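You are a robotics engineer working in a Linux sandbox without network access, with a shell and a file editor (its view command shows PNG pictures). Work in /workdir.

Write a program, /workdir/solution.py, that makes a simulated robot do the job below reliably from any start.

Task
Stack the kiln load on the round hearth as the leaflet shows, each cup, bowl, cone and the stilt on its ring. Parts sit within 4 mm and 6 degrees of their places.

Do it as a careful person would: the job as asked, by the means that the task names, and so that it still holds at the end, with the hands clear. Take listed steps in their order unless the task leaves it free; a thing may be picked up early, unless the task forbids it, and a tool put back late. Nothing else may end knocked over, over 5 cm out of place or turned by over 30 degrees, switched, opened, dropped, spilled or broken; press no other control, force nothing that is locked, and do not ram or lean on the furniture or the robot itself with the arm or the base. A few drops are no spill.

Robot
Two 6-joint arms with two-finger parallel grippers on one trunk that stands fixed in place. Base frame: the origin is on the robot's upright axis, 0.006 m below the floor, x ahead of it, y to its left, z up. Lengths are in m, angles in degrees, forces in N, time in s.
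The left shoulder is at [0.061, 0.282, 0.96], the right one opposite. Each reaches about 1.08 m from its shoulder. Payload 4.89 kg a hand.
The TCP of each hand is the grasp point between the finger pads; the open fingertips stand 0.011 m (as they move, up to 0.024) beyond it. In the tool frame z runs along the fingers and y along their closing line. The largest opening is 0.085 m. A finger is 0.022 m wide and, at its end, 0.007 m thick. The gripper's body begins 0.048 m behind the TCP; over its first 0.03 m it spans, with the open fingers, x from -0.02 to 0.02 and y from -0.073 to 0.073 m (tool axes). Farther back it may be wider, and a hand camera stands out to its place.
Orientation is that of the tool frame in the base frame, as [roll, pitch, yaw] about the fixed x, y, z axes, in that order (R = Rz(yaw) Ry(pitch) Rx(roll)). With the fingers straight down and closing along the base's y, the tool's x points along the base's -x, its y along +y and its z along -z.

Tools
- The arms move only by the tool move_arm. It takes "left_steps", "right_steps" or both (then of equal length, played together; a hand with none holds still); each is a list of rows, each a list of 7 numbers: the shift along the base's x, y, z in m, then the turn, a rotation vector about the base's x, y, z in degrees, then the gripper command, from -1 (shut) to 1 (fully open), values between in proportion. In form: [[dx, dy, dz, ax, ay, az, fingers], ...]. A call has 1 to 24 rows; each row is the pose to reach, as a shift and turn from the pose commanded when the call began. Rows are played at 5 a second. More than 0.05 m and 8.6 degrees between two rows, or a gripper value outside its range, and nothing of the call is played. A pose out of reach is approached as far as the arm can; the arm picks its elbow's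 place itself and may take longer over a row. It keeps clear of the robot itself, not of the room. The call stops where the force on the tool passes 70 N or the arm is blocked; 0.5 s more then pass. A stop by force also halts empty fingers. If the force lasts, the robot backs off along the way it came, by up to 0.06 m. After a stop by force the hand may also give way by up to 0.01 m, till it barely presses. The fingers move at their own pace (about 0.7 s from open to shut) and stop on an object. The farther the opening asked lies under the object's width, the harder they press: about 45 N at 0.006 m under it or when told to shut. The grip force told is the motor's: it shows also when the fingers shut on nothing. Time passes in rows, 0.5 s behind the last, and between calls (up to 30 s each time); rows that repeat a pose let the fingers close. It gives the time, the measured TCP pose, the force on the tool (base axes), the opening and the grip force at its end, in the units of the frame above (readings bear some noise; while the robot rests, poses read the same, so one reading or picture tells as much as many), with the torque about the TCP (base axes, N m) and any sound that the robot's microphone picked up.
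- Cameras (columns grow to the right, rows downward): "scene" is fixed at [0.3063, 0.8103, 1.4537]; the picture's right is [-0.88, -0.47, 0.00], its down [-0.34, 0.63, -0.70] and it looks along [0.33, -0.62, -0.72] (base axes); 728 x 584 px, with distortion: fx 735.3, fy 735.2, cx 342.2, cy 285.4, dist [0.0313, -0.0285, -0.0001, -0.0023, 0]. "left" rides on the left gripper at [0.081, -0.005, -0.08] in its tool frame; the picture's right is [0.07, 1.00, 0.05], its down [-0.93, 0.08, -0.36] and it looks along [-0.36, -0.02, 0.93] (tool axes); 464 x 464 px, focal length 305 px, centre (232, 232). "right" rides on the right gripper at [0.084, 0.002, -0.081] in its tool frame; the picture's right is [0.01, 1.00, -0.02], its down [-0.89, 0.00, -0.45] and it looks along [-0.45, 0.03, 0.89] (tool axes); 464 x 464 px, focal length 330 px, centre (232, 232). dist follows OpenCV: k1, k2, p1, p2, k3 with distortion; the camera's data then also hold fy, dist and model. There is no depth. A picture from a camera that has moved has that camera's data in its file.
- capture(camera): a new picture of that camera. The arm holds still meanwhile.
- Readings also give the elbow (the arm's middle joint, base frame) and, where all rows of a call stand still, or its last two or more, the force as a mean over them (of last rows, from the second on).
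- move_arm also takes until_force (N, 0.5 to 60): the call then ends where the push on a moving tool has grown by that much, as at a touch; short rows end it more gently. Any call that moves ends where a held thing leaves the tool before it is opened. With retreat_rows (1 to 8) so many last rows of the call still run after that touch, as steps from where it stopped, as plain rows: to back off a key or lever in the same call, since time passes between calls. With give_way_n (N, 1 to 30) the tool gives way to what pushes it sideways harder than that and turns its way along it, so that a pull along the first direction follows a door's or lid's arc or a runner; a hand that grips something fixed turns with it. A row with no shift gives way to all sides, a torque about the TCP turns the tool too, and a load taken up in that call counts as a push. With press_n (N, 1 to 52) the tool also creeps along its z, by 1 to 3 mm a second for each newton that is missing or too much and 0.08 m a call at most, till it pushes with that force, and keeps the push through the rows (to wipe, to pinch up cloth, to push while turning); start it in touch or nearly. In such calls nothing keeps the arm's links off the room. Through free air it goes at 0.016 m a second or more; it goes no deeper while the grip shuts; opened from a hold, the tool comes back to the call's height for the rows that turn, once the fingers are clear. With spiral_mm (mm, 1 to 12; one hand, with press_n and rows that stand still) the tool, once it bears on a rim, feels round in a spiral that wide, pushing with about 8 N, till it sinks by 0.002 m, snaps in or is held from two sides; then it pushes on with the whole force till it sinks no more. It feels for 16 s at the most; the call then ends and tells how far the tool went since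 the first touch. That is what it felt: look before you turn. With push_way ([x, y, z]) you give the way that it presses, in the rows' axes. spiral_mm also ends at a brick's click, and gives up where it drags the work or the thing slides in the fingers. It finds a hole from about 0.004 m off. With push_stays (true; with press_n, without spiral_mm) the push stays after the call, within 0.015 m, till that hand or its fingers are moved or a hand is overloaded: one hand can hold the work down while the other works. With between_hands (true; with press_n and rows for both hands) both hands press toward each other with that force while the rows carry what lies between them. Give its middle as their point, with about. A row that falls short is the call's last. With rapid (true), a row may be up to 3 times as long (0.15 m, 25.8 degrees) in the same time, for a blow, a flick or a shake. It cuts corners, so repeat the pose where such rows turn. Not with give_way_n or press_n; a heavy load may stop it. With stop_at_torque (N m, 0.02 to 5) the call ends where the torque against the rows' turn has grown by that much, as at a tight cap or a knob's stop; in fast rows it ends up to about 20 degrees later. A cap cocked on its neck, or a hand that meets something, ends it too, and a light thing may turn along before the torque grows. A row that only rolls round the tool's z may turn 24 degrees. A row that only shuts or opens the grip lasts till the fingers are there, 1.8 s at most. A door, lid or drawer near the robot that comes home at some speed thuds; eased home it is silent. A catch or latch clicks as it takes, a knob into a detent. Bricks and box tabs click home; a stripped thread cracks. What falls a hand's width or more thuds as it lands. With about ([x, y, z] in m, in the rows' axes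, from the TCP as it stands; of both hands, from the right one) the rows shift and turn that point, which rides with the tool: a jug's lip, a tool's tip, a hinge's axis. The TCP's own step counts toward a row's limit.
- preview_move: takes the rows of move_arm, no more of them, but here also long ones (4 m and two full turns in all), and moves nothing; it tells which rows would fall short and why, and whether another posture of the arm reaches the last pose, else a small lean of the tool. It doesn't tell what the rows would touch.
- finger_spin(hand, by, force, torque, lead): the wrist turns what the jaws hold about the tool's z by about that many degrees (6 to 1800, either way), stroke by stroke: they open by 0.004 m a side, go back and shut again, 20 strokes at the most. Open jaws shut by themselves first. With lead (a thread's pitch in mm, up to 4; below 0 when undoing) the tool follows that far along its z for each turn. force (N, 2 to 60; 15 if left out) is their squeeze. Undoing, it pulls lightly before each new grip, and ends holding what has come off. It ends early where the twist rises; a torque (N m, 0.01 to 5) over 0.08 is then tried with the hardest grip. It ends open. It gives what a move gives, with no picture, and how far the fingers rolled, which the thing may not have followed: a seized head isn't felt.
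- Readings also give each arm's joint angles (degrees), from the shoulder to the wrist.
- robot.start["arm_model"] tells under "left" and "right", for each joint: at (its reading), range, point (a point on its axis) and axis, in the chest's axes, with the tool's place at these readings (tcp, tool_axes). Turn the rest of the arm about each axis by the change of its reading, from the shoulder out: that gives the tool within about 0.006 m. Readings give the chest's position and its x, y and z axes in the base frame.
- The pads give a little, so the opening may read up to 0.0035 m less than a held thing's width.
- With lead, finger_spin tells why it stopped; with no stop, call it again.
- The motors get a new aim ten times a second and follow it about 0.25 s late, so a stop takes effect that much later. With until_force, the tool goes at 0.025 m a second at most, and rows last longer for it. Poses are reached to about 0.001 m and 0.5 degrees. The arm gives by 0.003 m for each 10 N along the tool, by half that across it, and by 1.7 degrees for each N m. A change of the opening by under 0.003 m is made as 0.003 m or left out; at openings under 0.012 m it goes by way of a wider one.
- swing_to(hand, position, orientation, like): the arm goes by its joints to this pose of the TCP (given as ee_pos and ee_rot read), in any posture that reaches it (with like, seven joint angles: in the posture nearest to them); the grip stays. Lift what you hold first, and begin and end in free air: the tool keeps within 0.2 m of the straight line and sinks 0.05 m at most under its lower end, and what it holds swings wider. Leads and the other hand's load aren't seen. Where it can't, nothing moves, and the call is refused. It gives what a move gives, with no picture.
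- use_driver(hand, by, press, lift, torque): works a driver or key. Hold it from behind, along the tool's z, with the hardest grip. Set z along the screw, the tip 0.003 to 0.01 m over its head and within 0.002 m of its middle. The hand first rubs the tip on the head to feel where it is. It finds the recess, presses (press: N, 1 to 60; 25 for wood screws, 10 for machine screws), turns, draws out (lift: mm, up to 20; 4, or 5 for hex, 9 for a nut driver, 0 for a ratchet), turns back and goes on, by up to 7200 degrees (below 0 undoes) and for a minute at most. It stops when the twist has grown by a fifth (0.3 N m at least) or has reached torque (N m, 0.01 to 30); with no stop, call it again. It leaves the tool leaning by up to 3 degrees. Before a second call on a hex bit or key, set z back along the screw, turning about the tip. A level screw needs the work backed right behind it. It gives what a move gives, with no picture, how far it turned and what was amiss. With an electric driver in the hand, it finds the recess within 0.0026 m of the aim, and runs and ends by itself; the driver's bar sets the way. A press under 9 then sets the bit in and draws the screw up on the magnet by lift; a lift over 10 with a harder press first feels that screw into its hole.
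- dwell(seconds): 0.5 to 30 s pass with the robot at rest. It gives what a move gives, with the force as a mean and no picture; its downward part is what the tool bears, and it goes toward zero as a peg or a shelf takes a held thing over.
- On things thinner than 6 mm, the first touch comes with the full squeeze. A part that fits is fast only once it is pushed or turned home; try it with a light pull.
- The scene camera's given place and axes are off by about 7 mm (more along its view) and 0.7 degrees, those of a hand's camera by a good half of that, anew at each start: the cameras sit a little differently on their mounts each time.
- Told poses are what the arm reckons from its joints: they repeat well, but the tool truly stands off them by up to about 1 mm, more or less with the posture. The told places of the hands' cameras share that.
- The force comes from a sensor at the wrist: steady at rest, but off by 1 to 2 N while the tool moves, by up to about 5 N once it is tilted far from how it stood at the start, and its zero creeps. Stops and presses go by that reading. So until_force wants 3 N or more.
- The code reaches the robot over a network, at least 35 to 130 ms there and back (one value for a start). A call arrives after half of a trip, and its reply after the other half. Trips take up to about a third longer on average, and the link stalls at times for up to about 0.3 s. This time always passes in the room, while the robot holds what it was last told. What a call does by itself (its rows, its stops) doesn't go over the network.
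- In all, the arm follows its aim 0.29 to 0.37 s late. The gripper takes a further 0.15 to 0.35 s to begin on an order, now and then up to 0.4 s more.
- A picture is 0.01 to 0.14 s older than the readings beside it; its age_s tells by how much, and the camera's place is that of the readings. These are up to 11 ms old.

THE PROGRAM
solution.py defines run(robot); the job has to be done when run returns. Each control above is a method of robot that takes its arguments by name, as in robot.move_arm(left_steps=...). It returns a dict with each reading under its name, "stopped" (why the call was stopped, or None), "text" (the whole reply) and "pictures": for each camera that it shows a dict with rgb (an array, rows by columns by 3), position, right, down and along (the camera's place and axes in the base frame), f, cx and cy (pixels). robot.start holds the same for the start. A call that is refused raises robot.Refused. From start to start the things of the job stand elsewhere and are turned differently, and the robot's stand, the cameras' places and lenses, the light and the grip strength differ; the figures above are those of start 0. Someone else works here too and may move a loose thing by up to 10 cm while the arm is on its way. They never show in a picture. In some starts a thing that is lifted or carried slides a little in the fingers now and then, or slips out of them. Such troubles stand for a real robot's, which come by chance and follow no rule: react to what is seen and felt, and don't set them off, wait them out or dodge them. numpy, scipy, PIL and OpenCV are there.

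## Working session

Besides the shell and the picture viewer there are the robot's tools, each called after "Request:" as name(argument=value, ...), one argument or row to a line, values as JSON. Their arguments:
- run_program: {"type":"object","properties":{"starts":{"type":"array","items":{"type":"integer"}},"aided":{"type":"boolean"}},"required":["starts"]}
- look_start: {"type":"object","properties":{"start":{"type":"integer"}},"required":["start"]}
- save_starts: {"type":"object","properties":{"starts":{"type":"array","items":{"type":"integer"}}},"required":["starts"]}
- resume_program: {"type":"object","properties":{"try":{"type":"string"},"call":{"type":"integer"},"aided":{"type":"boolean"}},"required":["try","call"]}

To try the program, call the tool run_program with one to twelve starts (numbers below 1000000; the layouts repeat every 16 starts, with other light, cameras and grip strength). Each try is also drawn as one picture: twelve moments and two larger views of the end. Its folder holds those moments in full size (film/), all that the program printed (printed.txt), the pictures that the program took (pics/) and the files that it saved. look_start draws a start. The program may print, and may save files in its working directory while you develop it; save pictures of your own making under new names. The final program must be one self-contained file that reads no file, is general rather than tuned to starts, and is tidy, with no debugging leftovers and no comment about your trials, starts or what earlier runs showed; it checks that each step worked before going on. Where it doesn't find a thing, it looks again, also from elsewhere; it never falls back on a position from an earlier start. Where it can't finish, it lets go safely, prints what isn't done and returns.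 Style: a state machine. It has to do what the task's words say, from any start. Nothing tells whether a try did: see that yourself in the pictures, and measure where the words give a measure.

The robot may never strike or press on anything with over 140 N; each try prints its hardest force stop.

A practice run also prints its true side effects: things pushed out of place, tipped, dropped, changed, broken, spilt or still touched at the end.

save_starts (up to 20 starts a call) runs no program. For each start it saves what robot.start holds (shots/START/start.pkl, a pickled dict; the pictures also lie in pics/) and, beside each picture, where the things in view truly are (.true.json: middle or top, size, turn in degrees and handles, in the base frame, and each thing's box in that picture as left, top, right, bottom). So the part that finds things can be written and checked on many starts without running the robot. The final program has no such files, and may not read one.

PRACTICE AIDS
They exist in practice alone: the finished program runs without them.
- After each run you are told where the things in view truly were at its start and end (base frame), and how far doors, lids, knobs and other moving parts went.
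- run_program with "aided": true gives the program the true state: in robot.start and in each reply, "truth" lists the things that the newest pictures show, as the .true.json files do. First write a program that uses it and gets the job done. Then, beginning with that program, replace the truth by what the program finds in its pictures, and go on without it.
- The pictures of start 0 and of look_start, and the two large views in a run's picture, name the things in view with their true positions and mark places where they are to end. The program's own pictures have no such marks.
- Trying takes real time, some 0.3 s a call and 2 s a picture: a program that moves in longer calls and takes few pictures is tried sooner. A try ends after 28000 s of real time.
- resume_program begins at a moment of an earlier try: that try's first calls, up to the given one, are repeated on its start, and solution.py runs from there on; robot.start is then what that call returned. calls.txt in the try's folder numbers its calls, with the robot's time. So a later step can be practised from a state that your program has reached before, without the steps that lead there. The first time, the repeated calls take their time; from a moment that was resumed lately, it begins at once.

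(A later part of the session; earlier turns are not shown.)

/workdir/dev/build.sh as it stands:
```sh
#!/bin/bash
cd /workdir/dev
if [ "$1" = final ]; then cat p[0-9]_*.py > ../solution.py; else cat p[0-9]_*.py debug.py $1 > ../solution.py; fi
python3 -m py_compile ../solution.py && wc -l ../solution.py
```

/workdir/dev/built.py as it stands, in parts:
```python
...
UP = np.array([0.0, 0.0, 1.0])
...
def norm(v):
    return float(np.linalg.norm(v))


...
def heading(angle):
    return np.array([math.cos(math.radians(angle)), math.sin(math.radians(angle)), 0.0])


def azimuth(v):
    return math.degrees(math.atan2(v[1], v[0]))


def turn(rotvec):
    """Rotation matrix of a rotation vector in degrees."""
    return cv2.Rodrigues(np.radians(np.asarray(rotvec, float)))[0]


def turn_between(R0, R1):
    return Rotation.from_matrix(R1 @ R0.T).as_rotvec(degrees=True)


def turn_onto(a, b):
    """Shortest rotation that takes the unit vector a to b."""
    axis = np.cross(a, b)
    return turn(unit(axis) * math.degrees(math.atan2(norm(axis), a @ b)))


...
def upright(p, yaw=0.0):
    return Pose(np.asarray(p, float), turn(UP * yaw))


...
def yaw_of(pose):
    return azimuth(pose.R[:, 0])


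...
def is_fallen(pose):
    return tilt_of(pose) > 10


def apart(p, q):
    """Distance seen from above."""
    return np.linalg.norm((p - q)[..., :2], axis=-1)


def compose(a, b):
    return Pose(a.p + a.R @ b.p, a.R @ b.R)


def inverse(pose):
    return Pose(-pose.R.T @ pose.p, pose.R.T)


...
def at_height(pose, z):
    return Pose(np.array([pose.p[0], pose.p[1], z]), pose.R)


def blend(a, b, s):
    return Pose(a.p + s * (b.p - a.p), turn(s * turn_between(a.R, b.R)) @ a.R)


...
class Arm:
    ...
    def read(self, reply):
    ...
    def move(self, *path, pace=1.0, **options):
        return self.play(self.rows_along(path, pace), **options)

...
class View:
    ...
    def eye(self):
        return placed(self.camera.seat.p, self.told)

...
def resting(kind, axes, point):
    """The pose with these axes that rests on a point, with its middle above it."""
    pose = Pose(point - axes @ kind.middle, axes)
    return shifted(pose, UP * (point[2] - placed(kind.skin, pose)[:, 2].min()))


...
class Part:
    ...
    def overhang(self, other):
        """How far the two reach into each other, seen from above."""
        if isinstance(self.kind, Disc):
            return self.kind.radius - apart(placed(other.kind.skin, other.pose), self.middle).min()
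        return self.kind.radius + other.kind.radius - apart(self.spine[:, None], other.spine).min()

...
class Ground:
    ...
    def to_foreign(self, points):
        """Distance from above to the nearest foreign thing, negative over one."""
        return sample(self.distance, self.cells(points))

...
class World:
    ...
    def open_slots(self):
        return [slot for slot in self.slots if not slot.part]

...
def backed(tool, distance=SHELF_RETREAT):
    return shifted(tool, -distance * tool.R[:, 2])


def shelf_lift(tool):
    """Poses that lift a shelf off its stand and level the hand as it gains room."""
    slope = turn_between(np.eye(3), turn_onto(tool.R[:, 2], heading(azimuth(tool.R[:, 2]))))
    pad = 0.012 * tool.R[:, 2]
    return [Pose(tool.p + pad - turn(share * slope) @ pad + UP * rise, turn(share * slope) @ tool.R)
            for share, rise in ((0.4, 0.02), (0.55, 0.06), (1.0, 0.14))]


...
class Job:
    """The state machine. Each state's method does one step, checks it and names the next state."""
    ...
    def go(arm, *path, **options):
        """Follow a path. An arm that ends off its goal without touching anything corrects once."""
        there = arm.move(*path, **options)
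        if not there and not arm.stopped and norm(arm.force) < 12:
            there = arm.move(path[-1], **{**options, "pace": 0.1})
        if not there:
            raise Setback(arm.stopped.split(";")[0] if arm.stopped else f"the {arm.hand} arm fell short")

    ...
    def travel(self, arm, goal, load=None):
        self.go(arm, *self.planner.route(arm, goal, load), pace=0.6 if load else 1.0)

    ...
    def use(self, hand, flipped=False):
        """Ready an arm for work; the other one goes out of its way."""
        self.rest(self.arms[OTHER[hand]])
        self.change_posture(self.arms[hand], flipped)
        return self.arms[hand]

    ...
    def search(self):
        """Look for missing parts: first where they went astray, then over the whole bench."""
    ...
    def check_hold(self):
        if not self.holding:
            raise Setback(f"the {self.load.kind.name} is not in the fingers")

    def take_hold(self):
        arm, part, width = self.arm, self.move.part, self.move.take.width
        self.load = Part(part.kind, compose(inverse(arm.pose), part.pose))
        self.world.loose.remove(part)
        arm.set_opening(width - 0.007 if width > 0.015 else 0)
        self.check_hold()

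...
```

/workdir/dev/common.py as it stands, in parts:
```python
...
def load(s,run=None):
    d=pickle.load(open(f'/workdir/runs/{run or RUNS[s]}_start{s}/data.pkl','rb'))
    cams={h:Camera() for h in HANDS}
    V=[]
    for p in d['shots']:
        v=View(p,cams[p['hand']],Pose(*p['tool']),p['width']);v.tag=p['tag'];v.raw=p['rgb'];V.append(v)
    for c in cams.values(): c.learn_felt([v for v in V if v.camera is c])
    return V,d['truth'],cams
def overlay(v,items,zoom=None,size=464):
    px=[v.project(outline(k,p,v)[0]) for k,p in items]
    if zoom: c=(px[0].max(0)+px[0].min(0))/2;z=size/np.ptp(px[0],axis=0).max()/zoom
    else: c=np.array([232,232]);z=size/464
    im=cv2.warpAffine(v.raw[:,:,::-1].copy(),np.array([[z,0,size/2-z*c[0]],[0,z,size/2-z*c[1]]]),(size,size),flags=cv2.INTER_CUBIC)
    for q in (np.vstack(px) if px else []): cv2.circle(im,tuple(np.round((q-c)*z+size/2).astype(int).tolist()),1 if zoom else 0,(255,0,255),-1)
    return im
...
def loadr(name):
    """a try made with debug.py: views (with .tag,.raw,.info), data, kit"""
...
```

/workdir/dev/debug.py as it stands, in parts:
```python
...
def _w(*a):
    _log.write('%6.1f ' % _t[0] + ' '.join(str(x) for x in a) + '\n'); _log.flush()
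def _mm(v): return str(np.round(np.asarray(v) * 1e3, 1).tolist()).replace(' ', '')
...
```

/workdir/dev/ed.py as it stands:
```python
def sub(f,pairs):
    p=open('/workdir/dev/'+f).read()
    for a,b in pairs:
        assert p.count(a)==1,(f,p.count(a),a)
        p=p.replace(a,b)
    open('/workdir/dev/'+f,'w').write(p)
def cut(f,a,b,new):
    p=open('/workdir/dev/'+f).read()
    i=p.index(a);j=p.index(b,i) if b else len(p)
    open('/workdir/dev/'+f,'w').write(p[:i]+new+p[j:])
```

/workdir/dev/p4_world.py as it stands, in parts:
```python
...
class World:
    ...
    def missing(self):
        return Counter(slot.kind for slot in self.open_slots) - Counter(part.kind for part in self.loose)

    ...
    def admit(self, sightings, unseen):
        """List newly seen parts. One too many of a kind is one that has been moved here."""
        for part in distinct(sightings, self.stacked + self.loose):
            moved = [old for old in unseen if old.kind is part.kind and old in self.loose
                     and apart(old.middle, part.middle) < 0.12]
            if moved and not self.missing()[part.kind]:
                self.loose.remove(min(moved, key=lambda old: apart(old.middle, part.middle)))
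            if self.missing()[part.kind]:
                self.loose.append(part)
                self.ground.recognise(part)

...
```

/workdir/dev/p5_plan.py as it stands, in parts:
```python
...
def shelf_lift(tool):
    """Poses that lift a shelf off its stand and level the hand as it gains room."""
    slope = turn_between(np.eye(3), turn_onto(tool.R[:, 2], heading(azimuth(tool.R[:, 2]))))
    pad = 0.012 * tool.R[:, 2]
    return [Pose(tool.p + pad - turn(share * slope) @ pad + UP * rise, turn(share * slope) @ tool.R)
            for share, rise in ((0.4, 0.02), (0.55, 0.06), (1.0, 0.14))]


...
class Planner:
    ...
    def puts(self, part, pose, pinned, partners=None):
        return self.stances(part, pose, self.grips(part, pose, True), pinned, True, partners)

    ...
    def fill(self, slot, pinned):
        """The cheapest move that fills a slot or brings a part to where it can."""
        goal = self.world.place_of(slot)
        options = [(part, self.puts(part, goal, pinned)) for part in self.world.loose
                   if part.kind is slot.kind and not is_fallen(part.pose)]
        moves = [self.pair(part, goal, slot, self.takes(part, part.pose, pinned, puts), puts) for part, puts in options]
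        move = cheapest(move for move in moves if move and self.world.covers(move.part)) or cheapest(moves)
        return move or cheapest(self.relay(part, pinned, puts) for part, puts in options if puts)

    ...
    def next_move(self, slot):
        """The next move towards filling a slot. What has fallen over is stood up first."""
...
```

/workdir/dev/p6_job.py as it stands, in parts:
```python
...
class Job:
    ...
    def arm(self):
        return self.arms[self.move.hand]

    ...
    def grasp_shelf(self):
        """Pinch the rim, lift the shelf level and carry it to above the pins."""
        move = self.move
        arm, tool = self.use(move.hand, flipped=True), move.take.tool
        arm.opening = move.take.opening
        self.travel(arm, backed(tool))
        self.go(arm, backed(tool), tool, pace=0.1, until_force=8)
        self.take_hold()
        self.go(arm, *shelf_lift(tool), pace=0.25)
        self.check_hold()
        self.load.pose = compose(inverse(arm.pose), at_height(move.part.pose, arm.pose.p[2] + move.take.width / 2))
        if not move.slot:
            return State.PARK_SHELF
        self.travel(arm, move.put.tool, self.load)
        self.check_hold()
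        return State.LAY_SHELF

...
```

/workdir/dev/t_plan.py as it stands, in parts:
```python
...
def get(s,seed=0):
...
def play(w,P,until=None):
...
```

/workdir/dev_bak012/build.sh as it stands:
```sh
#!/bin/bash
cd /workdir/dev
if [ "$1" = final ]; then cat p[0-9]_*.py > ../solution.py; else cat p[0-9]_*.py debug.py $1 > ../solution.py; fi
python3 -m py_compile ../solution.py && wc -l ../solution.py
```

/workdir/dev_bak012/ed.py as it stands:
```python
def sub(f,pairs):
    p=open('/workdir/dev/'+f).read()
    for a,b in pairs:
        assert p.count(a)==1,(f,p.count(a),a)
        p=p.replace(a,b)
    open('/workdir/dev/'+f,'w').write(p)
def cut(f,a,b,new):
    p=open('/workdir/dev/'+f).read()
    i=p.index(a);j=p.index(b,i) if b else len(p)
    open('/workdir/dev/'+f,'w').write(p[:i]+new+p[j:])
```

```bash
cd /workdir/dev; python3 summ.py 015; for d in ../runs/015_*; do echo -n "$(basename $d): "; grep "accept" $d/log.txt | awk '{for(i=1;i<=NF;i++) if($i ~ /mm$/) printf "%s%s ", ($(i-1)=="False"?"!":""), $i}' | sed 's/mm//g'; echo; done; ls ../runs/015_start45 ../runs/015_start45/film
```

```text
== /workdir/runs/015_start36 19 rows
== /workdir/runs/015_start37 21 rows
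 152.2 cup L25 c0.0 l app.13 !LOST cup [738.9,246.8,717.1]
 160.5 !SEARCH cu !FOUND cup [724.7,196.0,717.1] t0
== /workdir/runs/015_start38 21 rows
== /workdir/runs/015_start39 20 rows
== /workdir/runs/015_start40 19 rows
== /workdir/runs/015_start41 21 rows
 733.4 short prop L35 c1.0 l app.92 low-0.0 che- !LOST short prop [890.3,83.8,776.6]
 771.6 !SEARCH sh !FOUND short prop [890.4,83.2,776.6] t0 OK 0.6mm 0.0deg
== /workdir/runs/015_start42 23 rows
 744.3 short prop L35 c1.2 l app.85 low-0.5 che- !LOST short prop [934.9,17.8,777.7]
 786.5 !SEARCH sh !FOUND short prop [935.1,16.6,777.7] t0 OK 0.3mm 0.0deg
 914.8 shelf L68 c1.6 i.95 i.81 i.80 i.83 i.85 i.80 i- r !FOUND stilt [683.6,-276.7,651.4] t0 app1
1008.2 stilt L25 c1.2 r con:stilt.35 !LOST stilt [683.6,-276.7,651.4] !FOUND stilt [719.8,-212.4,651.4] t0
== /workdir/runs/015_start43 21 rows
  97.1 world [938.9,-110.4,778.6] yaw 16.5 [118.9,103.3,747.6] missing {'stilt': 1} !
  97.1 !SEARCH !FOUND stilt [893.2,-269.7,755.6] t0
 171.7 cone L15 c2.8 r app.96 !low3.9 che.93 OK 1.4mm 2.5deg
== /workdir/runs/015_start44 21 rows
 530.5 bowl L25 c0.0 r app.11 !LOST bowl [659.5,-571.7,738.4]
 540.4 !SEARCH bo !FOUND bowl [669.2,-622.5,738.4] t0
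== /workdir/runs/015_start45 32 rows
 102.2 cone L15 c1.3 r app.09 !LOST cone [735.0,111.8,800.5]
 153.4 !SEARCH co !FOUND cone [823.0,100.9,800.5] t0
 332.9 tall prop L25 c0.1 r app.89 !stopped in row 5 (right hand): the held thing left the tool; the commanded pose is now the measured one
 365.2 !RECOVER t
 366.6 !SEARCH ta !FOUND tall prop [657.4,195.6,823.8] t0
 861.2 short prop L35 c0.4 l app.95 !stopped in row 6 (left hand): the held thing left the tool; the commanded pose is now the measured one
 891.1 !RECOVER s
 892.7 !SEARCH sh !FOUND short prop [712.0,232.7,791.4] t90
 897.0 short prop L25 c1.1 !tilt90 l PARK app.91 low1.8 che.87
 964.7 short prop L35 c0.4 l app.98 low-1.9 che- !LOST short prop [919.2,32.1,931.7]
1005.3 !SEARCH sh !FOUND short prop [918.4,31.1,931.7] t0 OK 0.8mm 0.0deg
1055.4 short prop L25 c0.4 r app.94 !stopped in row 5 (right hand): the held thing left the tool; the commanded pose is now the measured one
1090.5 !RECOVER s
1092.3 !SEARCH sh !FOUND short prop [768.3,-323.0,816.6] t0
== /workdir/runs/015_start46 22 rows
 304.3 cup L25 c0.0 r app.04 !LOST cup [540.3,-30.7,757.8]
 314.1 !SEARCH cu !FOUND cup [505.9,-83.9,757.8] t0
== /workdir/runs/015_start47 22 rows
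 679.4 bowl L25 c0.1 r app.11 !LOST bowl [535.5,-505.3,781.7]
 693.8 !SEARCH bo !FOUND bowl [613.5,-510.5,781.7] t0
015_start36: 0.7 0.1 0.4 0.4 0.3 0.2 0.6 0.9 0.3 1.1 0.8 0.3 1.2 0.0 0.4 1.3 0.7 0.5 
015_start37: 0.3 0.8 0.9 0.3 1.1 0.6 0.6 0.8 0.3 0.3 1.0 0.7 0.6 1.2 0.9 0.3 0.4 0.9 
015_start38: 0.7 0.8 1.0 0.4 0.7 0.5 0.8 1.1 0.9 0.9 0.7 0.8 0.2 0.2 0.9 0.4 0.4 0.5 
015_start39: 0.7 1.2 0.7 0.3 0.7 0.6 0.5 0.7 0.4 1.1 0.3 0.8 0.6 0.6 0.6 1.1 0.5 0.4 
015_start40: 1.1 0.4 0.2 0.2 0.3 0.8 0.9 0.9 0.1 1.0 0.6 1.3 0.6 0.7 0.6 0.5 0.8 1.5 
015_start41: 1.0 0.8 1.0 0.3 0.4 0.8 0.5 0.6 0.3 0.4 0.4 0.6 0.9 0.6 0.6 0.6 0.6 1.3 
015_start42: 0.7 0.6 0.8 0.8 0.3 0.8 0.4 0.5 1.3 0.6 0.4 0.9 0.3 0.2 0.2 0.3 0.3 1.0 
015_start43: 1.4 0.3 1.3 0.7 0.7 0.7 0.6 1.2 0.8 0.1 0.7 0.1 0.5 0.4 0.7 1.0 0.8 0.6 
015_start44: 0.3 0.5 0.5 0.2 0.8 0.7 0.7 0.6 0.5 0.5 0.8 0.7 0.6 0.5 0.4 0.1 1.0 1.4 
015_start45: 0.3 0.7 0.1 0.9 0.9 0.3 0.6 0.6 0.8 0.7 1.2 1.4 1.4 0.8 0.2 0.9 1.2 1.6 
015_start46: 0.8 0.5 0.5 0.3 0.5 0.4 0.5 0.6 0.3 0.3 0.6 0.7 0.9 0.2 0.9 0.9 0.2 1.5 
015_start47: 0.6 1.9 0.5 0.7 0.6 0.5 0.3 0.4 1.0 0.3 0.4 0.7 0.5 0.5 0.9 1.1 0.2 1.4 
../runs/015_start45:
calls.txt
data.pkl
film
film.png
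log.txt
pics
printed.txt
solution.py

../runs/015_start45/film:
00_0s.png
01_37s.png
02_81s.png
03_138s.png
04_217s.png
05_306s.png
06_431s.png
07_603s.png
08_833s.png
09_979s.png
10_1157s.png
11_1295s.png
```

View /workdir/runs/015_start46/film.png

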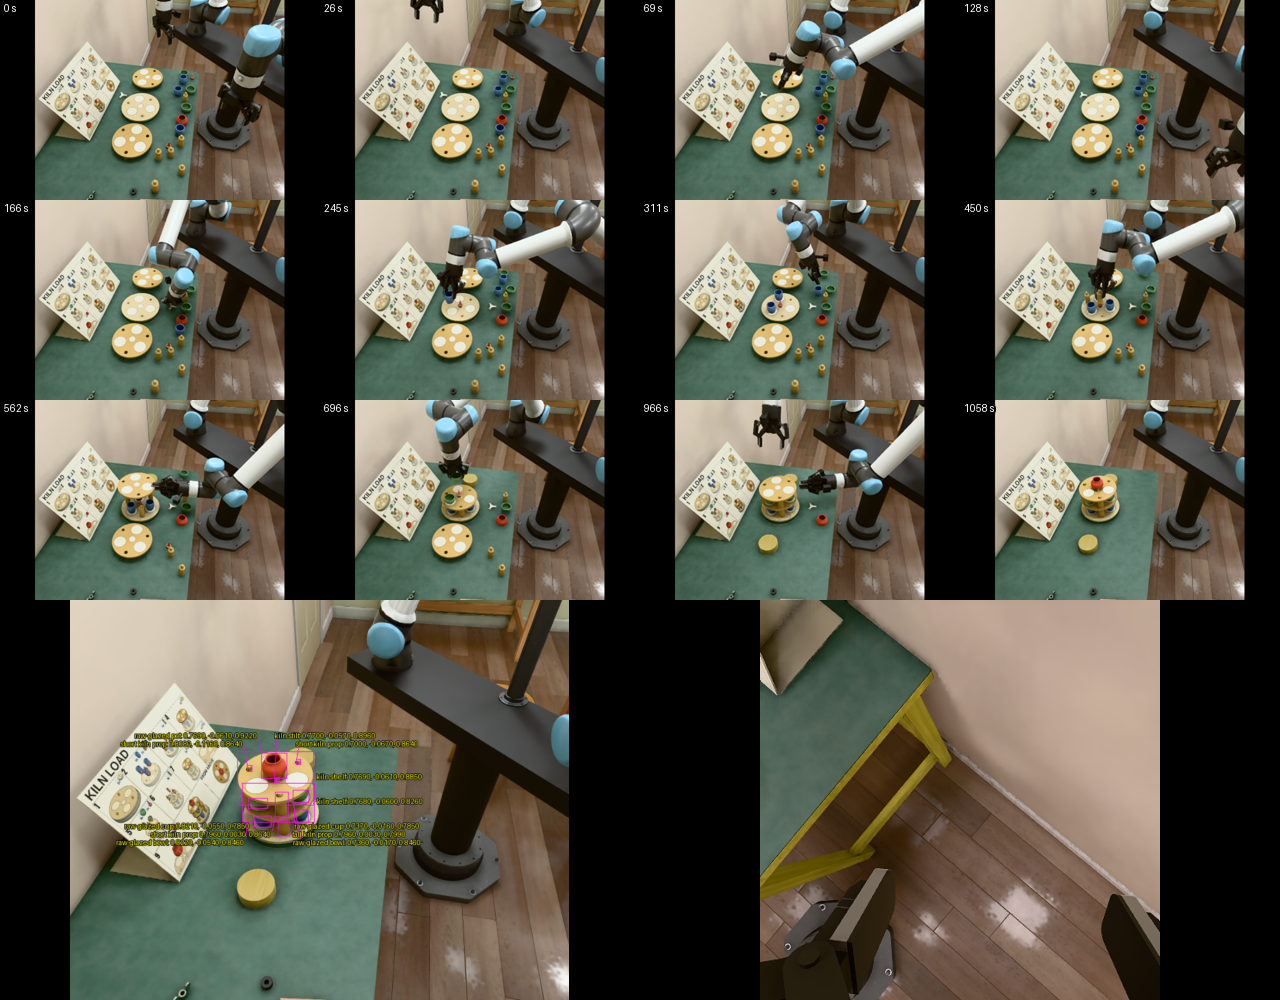

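```bash
cd /workdir/dev; grep -n "stilt" ../runs/015_start42/log.txt | cut -c1-170 | head -20; python3 - <<'E'
from common import *
V,d,kit=loadr('015_start42')
ims=[]
for i,v in enumerate(V):
    if v.tag=='approach_shelf' and i>80 or (v.tag=='approach' and v.info['part'][0]=='stilt'):
        print(i,v.tag,[p[0] for n,p in v.info['loose'] if n=='stilt'])
        ims.append(overlay(v,[(kit['stilt'],upright([.6836,-.2767,d['world']['bench']]))]))
cv2.imwrite('a.png',np.hstack(ims[:3]))
E
```

```text
74:  99.8     look_for newcomers stilt [720.0,-212.5,644.4] q0.88 d[-0.6,0.2,0.0] yaw8.1
616: 934.1     look_for newcomers stilt [689.3,-289.1,644.4] q0.67 d[-5.7,12.4,0.0] yaw30.6
617: 934.1    >> FOUND stilt [683.6,-276.7,651.4] t0
667:1008.2   plan stilt [683.6,-276.7,644.4] tilt 0 -> [901.5,-33.5,803.1] lean 25 25 cost 1.2
668:1008.2 APPROACH stilt right slot
674:1024.1     look_for confirm stilt [683.6,-276.7,644.4] q0.35 d[-6.2,-3.4,0.0] yaw0.5
675:1024.1    >> LOST stilt [683.6,-276.7,651.4]
676:1024.1     look_for newcomers stilt [719.3,-213.1,644.4] q0.88 d[0.5,0.7,0.0] yaw8.7
677:1024.1    >> FOUND stilt [719.8,-212.4,651.4] t0
679:1024.1   plan stilt [719.8,-212.4,644.4] tilt 0 -> [901.5,-33.5,803.1] lean 25 25 cost 1.2
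680:1024.1 APPROACH stilt right slot
687:1038.8     look_for approach stilt [719.6,-212.8,644.4] q0.94 d[-0.1,-0.2,0.0] yaw0.0
689:1041.2 GRASP stilt right slot
692:1047.0 SET_DOWN stilt right slot
701:1056.2 CHECK stilt right slot
705:1060.5     look_for check stilt [902.0,-34.4,803.1] q0.88 d[-0.1,-0.2,0.0] yaw0.0
708:1060.5   accept stilt over the upper shelf True 0.3mm 0.0deg [901.5,-33.8,803.1]
93 approach_shelf [array([ 0.7191, -0.2126,  0.6444])]
95 approach_shelf [array([ 0.6836, -0.2767,  0.6444])]
99 approach [array([ 0.6836, -0.2767,  0.6444])]
100 approach [array([ 0.7198, -0.2124,  0.6444])]
101 approach [array([ 0.7196, -0.2128,  0.6444])]
```

View /workdir/dev/a.png

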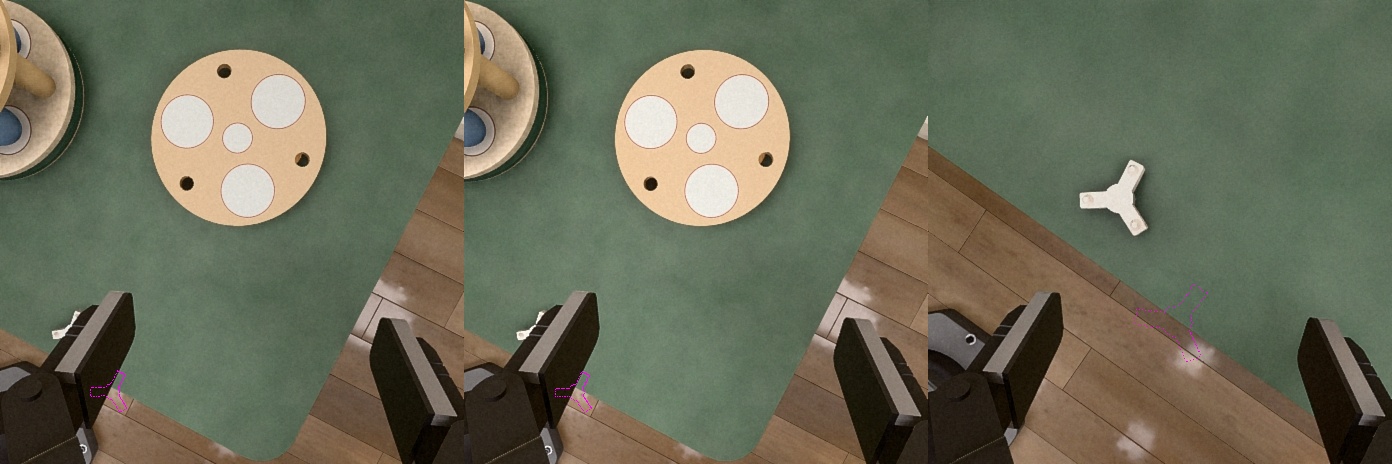

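```bash
cd /workdir/dev; python3 - <<'E'
from ed import *
sub('p4_world.py',[('''        """List newly seen parts. One too many of a kind is one that has been moved here."""
''','''        """List newly seen parts. One too many of a kind, if clearly seen, has been moved here."""
        sightings = [seen for seen in sightings if self.missing()[seen.kind] or seen.quality > seen.kind.sure + 0.12]
''')])
E
cd ../runs; for d in 00[6-9]* 01*; do [ -f $d/log.txt ] && awk -v d=$d '/ (GRASP|GRASP_SHELF|SET_DOWN|LAY_SHELF|PARK_SHELF) /{s=$2" "$3" "$4} /move_arm/{pp=p; p=$0} /left the tool/{match(pp,/\[[^]]*\]/); a=substr(pp,RSTART,RLENGTH); match(p,/\[[^]]*\]/); print d,$1,s,"row",$6,a,"->",substr(p,RSTART,RLENGTH)}' $d/log.txt; done; grep -l "not in the fingers" 0{09,10,12,15}*/printed.txt | xargs grep -c "not in the fingers"
```

```text
009_start2 257.0 GRASP cup right row 8 [705.2,234.8,766.9] -> [774.7,183.6,866.6]
009_start8 281.5 GRASP cup right row 8 [615.8,-265.2,765.7] -> [675.9,-252.0,877.9]
011_start2 338.9 GRASP cup left row 8 [794.7,331.5,768.4] -> [835.0,250.8,865.8]
011_start5 952.8 GRASP stilt left row 11 [770.1,45.8,720.7] -> [816.2,72.1,918.0]
011_start8 633.2 GRASP bowl right row 5 [670.8,61.9,749.3] -> [684.1,49.1,842.7]
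011_start8 1048.6 GRASP stilt right row 8 [797.6,35.7,742.4] -> [805.6,15.0,903.8]
012_start10 244.8 GRASP cup right row 6 [753.0,-48.3,692.7] -> [775.7,-45.6,795.9]
012_start13 791.6 GRASP short prop row 5 [716.0,236.5,830.4] -> [718.3,235.9,921.2]
012_start14 1136.3 GRASP stilt left row 10 [625.4,11.2,761.7] -> [666.9,-7.0,948.0]
012_start18 150.2 GRASP pot left row 8 [1039.6,35.8,747.9] -> [970.3,25.6,844.9]
012_start18 332.4 GRASP cup left row 7 [795.2,331.6,768.4] -> [819.7,283.5,864.8]
013_start21 1150.3 GRASP short prop row 5 [820.9,-223.2,738.5] -> [823.5,-219.1,827.5]
013_start21 1461.6 GRASP pot left row 6 [703.5,123.5,717.7] -> [734.7,124.3,818.5]
013_start21 1515.8 GRASP pot left row 6 [699.5,125.4,717.8] -> [731.8,126.7,820.0]
013_start26 672.9 GRASP tall prop row 5 [920.0,-419.5,703.5] -> [920.0,-407.2,789.9]
015_start45 365.2 GRASP tall prop row 5 [651.1,194.7,844.3] -> [651.5,194.2,937.0]
015_start45 891.1 GRASP short prop row 6 [717.4,245.8,828.5] -> [740.5,236.9,925.0]
015_start45 1090.5 GRASP short prop row 5 [761.2,-325.6,829.5] -> [783.1,-292.2,898.1]
0
```

```bash
cd /workdir/runs; grep -h "OWN DROP" */log.txt | awk '{$1="";print}' | sort | uniq -c; cat ../dev/x_drop.py; grep -l "OWN DROP shelf" */log.txt; for d in 009* 012* 015*; do grep -A12 "LAY_SHELF" $d/log.txt | grep see_shelf | awk '{printf "%s ", $(NF-2)}'; done
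```

```text
      9  >> OWN DROP bowl
      6  >> OWN DROP cone
     10  >> OWN DROP cup
      3  >> OWN DROP pot
      2  >> OWN DROP short prop
      4  >> OWN DROP stilt
      3  >> OWN DROP tall prop


# ---- development: exercise the recovery code with own drops
def _exercise():
    grasp = Job.grasp
    st = dict(plan=None)
    def grasp2(self):
        if st['plan'] is None:
            r = st['r'] = np.random.default_rng(int(abs(self.robot.start['left_ee_pos'][0]) * 1e4 + abs(self.world.bench) * 1e6))
            st['plan'] = {r.choice([0, 1, 2, 3, 8]), r.choice([9, 10, 11]), r.choice([16, 17])}
        n = 18 - len(self.world.open_slots)
        if n in st['plan'] and self.move.slot:
            st['plan'].remove(n)
            self.take_hold(); arm = self.arm; w = self.world
            up = self.planner.raised(arm, arm.pose, self.load); arm.move(up, pace=0.5)
            up = shifted(up, 0.03 * w.back)
            ok = [p for p in (Pose(up.p, turn(np.cross(UP, heading(azimuth(w.back) + st['r'].uniform(-70, 70))) * 20) @ up.R) for _ in range(9))
                  if joints_for(arm.hand, p) is not None and angle_between(p.R[:, 2], -UP) < 45]
            if ok: arm.move(ok[0], pace=0.5)
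            arm.set_opening(0.085); _w('   >> OWN DROP', self.load.kind.name)
            self.check_hold()
        return grasp(self)
    Job.grasp = grasp2
    grasp2.__code__ = grasp2.__code__.replace(co_name='grasp')
_exercise()
1.2 0.4 0.8 0.4 0.5 0.1 0.3 0.4 0.3 0.3 0.4 0.4 0.4 0.4 0.3 0.2 0.5 0.3 0.4 0.4 0.3 0.2 0.4 0.2 0.3 0.4 1.4 0.2 1.1 0.3 0.4 0.1 0.7 0.3 0.7 0.4 1.0 0.4 0.2 0.0 0.5 0.2 0.2 0.3 0.1 0.1 2.1 0.1 0.5 0.4 0.1 0.2 0.4 0.2 0.9 0.3 0.9 0.2 0.4 0.3 0.3 0.5 0.6 0.3 1.0 0.2 0.8 0.2 0.9 0.5 0.2 0.2 0.3 0.1 1.2 0.3 1.3 0.3 0.2 0.4 0.2 0.2 1.2 0.2 0.8 0.1 0.1 0.2 0.3 0.2 0.6 0.3 0.6 0.1 0.7 0.2 0.8 0.1 0.3 0.1 0.5 0.4 
```

```bash
cd /workdir/dev; cat > t_shs.py <<'E'
from common import *
import re
for f in sorted(glob.glob('/workdir/runs/01[1-5]*/log.txt')):
    L=open(f).read().split('\n');d=pickle.load(open(f.replace('log.txt','data.pkl'),'rb'));o=[]
    for i,l in enumerate(L):
        if 'LAY_SHELF' in l:
            pic=next(x for x in L[i:] if ' pic ' in x);s=next((x for x in L[i:i+8] if 'see_shelf' in x),None)
            if not s: continue
            p=d['shots'][int(pic.split()[2])]
            mv=[x for x in L[:i] if 'move_arm' in x][-1];tcp=np.array(eval(re.search(r'\[[^]]*\]',mv).group()))/1e3
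            seen=np.array(eval(re.findall(r'\[[^]]*\]',s)[-1]))/1e3
            o.append('%5.1f/%4.1f'%((apart(seen,tcp)-norm(p['load'][1][0]))*1e3,(seen-tcp)[2]*1e3))
    print(f.split('/')[-2],sum('left the tool' in l for l in L),*o,end=' | ')
E
python3 t_shs.py
```

```text
Traceback (most recent call last):
  File "/workdir/dev/t_shs.py", line 9, in <module>
    p=d['shots'][int(pic.split()[2])]
      ~~~~~~~~~~^^^^^^^^^^^^^^^^^^^^^
IndexError: list index out of range
```

```bash
cd /workdir/dev; sed -i "s/01\[1-5\]/01[2-5]/; s/if ' pic ' in x)/if '  pic ' in x)/" t_shs.py; sed -i "s/            p=d\['shots'\]\[int(pic.split()\[2\])\]/            if int(pic.split()[2])>=len(d['shots']): continue\n            p=d['shots'][int(pic.split()[2])]/" t_shs.py; python3 t_shs.py
```

```text
012_start10 1 | 012_start11 0   3.9/ 5.3   2.6/ 4.1 | 012_start12 0   2.3/ 6.5   2.0/ 5.2 | 012_start13 1   0.5/ 3.8   2.5/ 5.8 | 012_start14 1   4.1/ 2.0   2.0/ 2.4 | 012_start15 0   3.6/ 4.8   2.5/ 3.0 | 012_start16 0   5.2/ 3.5   7.7/ 4.1 | 012_start17 0   2.3/ 4.9   3.3/ 6.5 | 012_start18 2 | 012_start19 0   3.3/ 5.0   2.3/ 5.7 | 012_start8 0  10.5/ 2.1   0.5/ 4.8 | 012_start9 0   1.6/ 5.2   2.7/ 4.7 | 013_start20 0  15.5/ 4.6 | 013_start21 3   2.6/ 3.6   4.7/ 3.2 | 013_start22 0 | 013_start23 0 | 013_start26 1   2.2/ 5.1 | 013_start34 0   1.5/ 4.2   0.1/ 3.7 | 014_start24 0   2.4/ 5.4   3.6/ 3.5 | 014_start25 0   3.2/ 4.3  -1.6/ 1.9 | 014_start27 0   2.5/ 3.2  -0.1/ 4.7 | 014_start28 0   2.7/ 6.5   1.8/ 4.0 | 014_start29 0   0.8/ 5.5   2.3/ 3.7 | 014_start30 0   4.6/ 5.1 | 014_start31 0   1.5/ 4.9   0.2/ 5.4 | 014_start35 0   4.1/ 6.4   2.0/ 6.4 | 015_start36 0   2.8/ 3.9   2.0/ 3.9 | 015_start37 0   3.3/ 5.0   0.0/ 4.6 | 015_start38 0   2.4/ 3.6   3.3/ 3.4 | 015_start39 0   3.9/ 4.3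   1.0/ 2.7 | 015_start40 0   2.4/ 4.4   1.2/ 4.5 | 015_start41 0   2.8/ 2.7   2.4/ 3.5 | 015_start42 0   3.0/ 5.0   1.9/ 3.5 | 015_start43 0   3.7/ 3.4   1.7/ 3.4 | 015_start44 0   3.5/ 5.8   2.2/ 6.3 | 015_start45 3  -0.4/ 5.0   7.6/ 4.1 | 015_start46 0   4.8/ 3.3   2.9/ 3.5 | 015_start47 0   2.5/ 5.7   2.1/ 5.0 | 
```

```bash
cd /workdir/dev; python3 - <<'E'
from ed import *
sub('p5_plan.py',[('''    slope = turn_between(np.eye(3), turn_onto(tool.R[:, 2], heading(azimuth(tool.R[:, 2]))))
''','''    slope = turn_between(np.eye(3), turn_onto(tool.R[:, 1], UP * np.sign(tool.R[2, 1])))
'''),
('''        options = [(part, self.puts(part, goal, pinned)) for part in self.world.loose
                   if part.kind is slot.kind and not is_fallen(part.pose)]
''','''        options = [(part, self.puts(part, goal, pinned)) for part in self.world.loose
                   if part.kind is slot.kind and (isinstance(part.kind, Disc) or not is_fallen(part.pose))]
''')])
sub('p6_job.py',[('''        self.load.pose = compose(inverse(arm.pose), at_height(move.part.pose, arm.pose.p[2] + move.take.width / 2))
''','''        level = upright(move.part.pose.p, yaw_of(move.part.pose))
        self.load.pose = compose(inverse(arm.pose), at_height(level, arm.pose.p[2] + move.take.width / 2))
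''')])
E
cat > t_lean.py <<'E'
from t_plan import *
ok=n=0
for seed in eval(sys.argv[1]):
    s=seed%16;w,P=get(s);r=np.random.default_rng(seed)
    k=7 if seed//16%2==0 else 15
    play(w,P,lambda w:18-len(w.open_slots)==k)
    sl=w.open_slots[0];m=P.next_move(sl)
    while not m.slot: m.part.pose=m.goal;m=P.next_move(sl)
    p=m.part;st=min(w.stands,key=lambda c:apart(np.array(c[:2]),p.pose.p[:2]));o=[];p0=p.pose
    for a in (0,70,-70,180):
        way=heading(azimuth(m.take.tool.R[:,2])+a);off=r.uniform(.052,.1);R=p.kind.radius
        tilt=math.degrees(math.asin((st[3]-w.bench)/(R+off-.046)))
        p.pose=resting(p.kind,turn(np.cross(UP,way)*tilt)@p0.R,np.array([*st[:2],w.bench])+off*way)
        if w.hearth.overhang(p)>0 or any(p.overhang(q)>0 for q in w.loose if q is not p) or w.ground.to_foreign(p.corners).min()<0: o.append('-');continue
        m2=P.next_move(sl);n+=1
        o.append('t%d:%s'%(tilt,'FAIL' if not m2 else ('other' if m2.part is not p else 'ok')+('' if m2.slot else 'P')+'%.1f'%m2.cost))
    print(seed,*o,flush=True)
E
export OMP_NUM_THREADS=1; timeout 570 python3 t_lean.py "range(16,24)" > /tmp/r1 2>&1 & timeout 570 python3 t_lean.py "range(24,32)"; wait; cat /tmp/r1
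```

```text
24 t17:FAIL t17:ok1.4 - -
25 t19:FAIL t20:ok1.7 - t17:FAIL
26 t18:FAIL t20:ok1.1 t22:ok1.2 t16:FAIL
27 t15:FAIL t18:otherP0.0 t19:ok2.0 -
28 - t14:FAIL t15:otherP0.1 -
29 t22:ok2.1 t18:ok2.4 t18:ok0.6 t20:FAIL
30 t18:FAIL t16:ok4.4 - t15:FAIL
31 t15:FAIL t21:ok2.1 - t18:FAIL
16 t15:okP4.8 t16:ok3.2 t19:ok1.4 t17:FAIL
17 t15:okP2.5 t20:ok2.1 t17:ok0.4 t19:okP2.1
18 t17:FAIL - t18:ok1.0 t21:FAIL
19 t17:FAIL - t18:ok0.6 t20:FAIL
20 t19:FAIL t18:ok0.5 t21:ok0.6 t17:FAIL
21 - - t15:ok2.2 t19:FAIL
22 t17:FAIL t19:ok1.4 t20:ok0.9 t15:FAIL
23 t16:FAIL t16:ok1.8 t21:ok3.4 -
```

```bash
cd /workdir/dev; cat > x_shelf.py <<'E'


# ---- development: exercise the recovery code by letting go of each shelf once
def _exercise():
    old = Job.grasp_shelf
    st = dict(done=set())
    def new(self):
        move = self.move
        if move.slot and move.slot not in st['done']:
            st['done'].add(move.slot)
            r = np.random.default_rng(int(abs(self.world.bench) * 1e6) + len(st['done']))
            arm, tool = self.use(move.hand, flipped=True), move.take.tool
            arm.opening = move.take.opening
            self.travel(arm, backed(tool))
            self.go(arm, backed(tool), tool, pace=0.1, until_force=8)
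            self.take_hold()
            way = shelf_lift(tool); s = r.uniform(0, 0.6)
            self.go(arm, *way[:2], blend(way[1], way[2], s), pace=0.25)
            arm.opening = r.choice([0.018, 0.03]); p = arm.pose
            arm.play([p, p, backed(p, 0.03), backed(p, 0.03)])
            _w('   >> OWN DROP shelf', '%.2f' % (0.06 + 0.08 * s), arm.opening, _mm(move.part.pose.p), 'az %.0f' % azimuth(tool.R[:, 2]))
            self.check_hold()
        return old(self)
    Job.grasp_shelf = new
    new.__code__ = new.__code__.replace(co_name='grasp_shelf')
_exercise()
E
./build.sh x_shelf.py
```

```text
2398 ../solution.py
```

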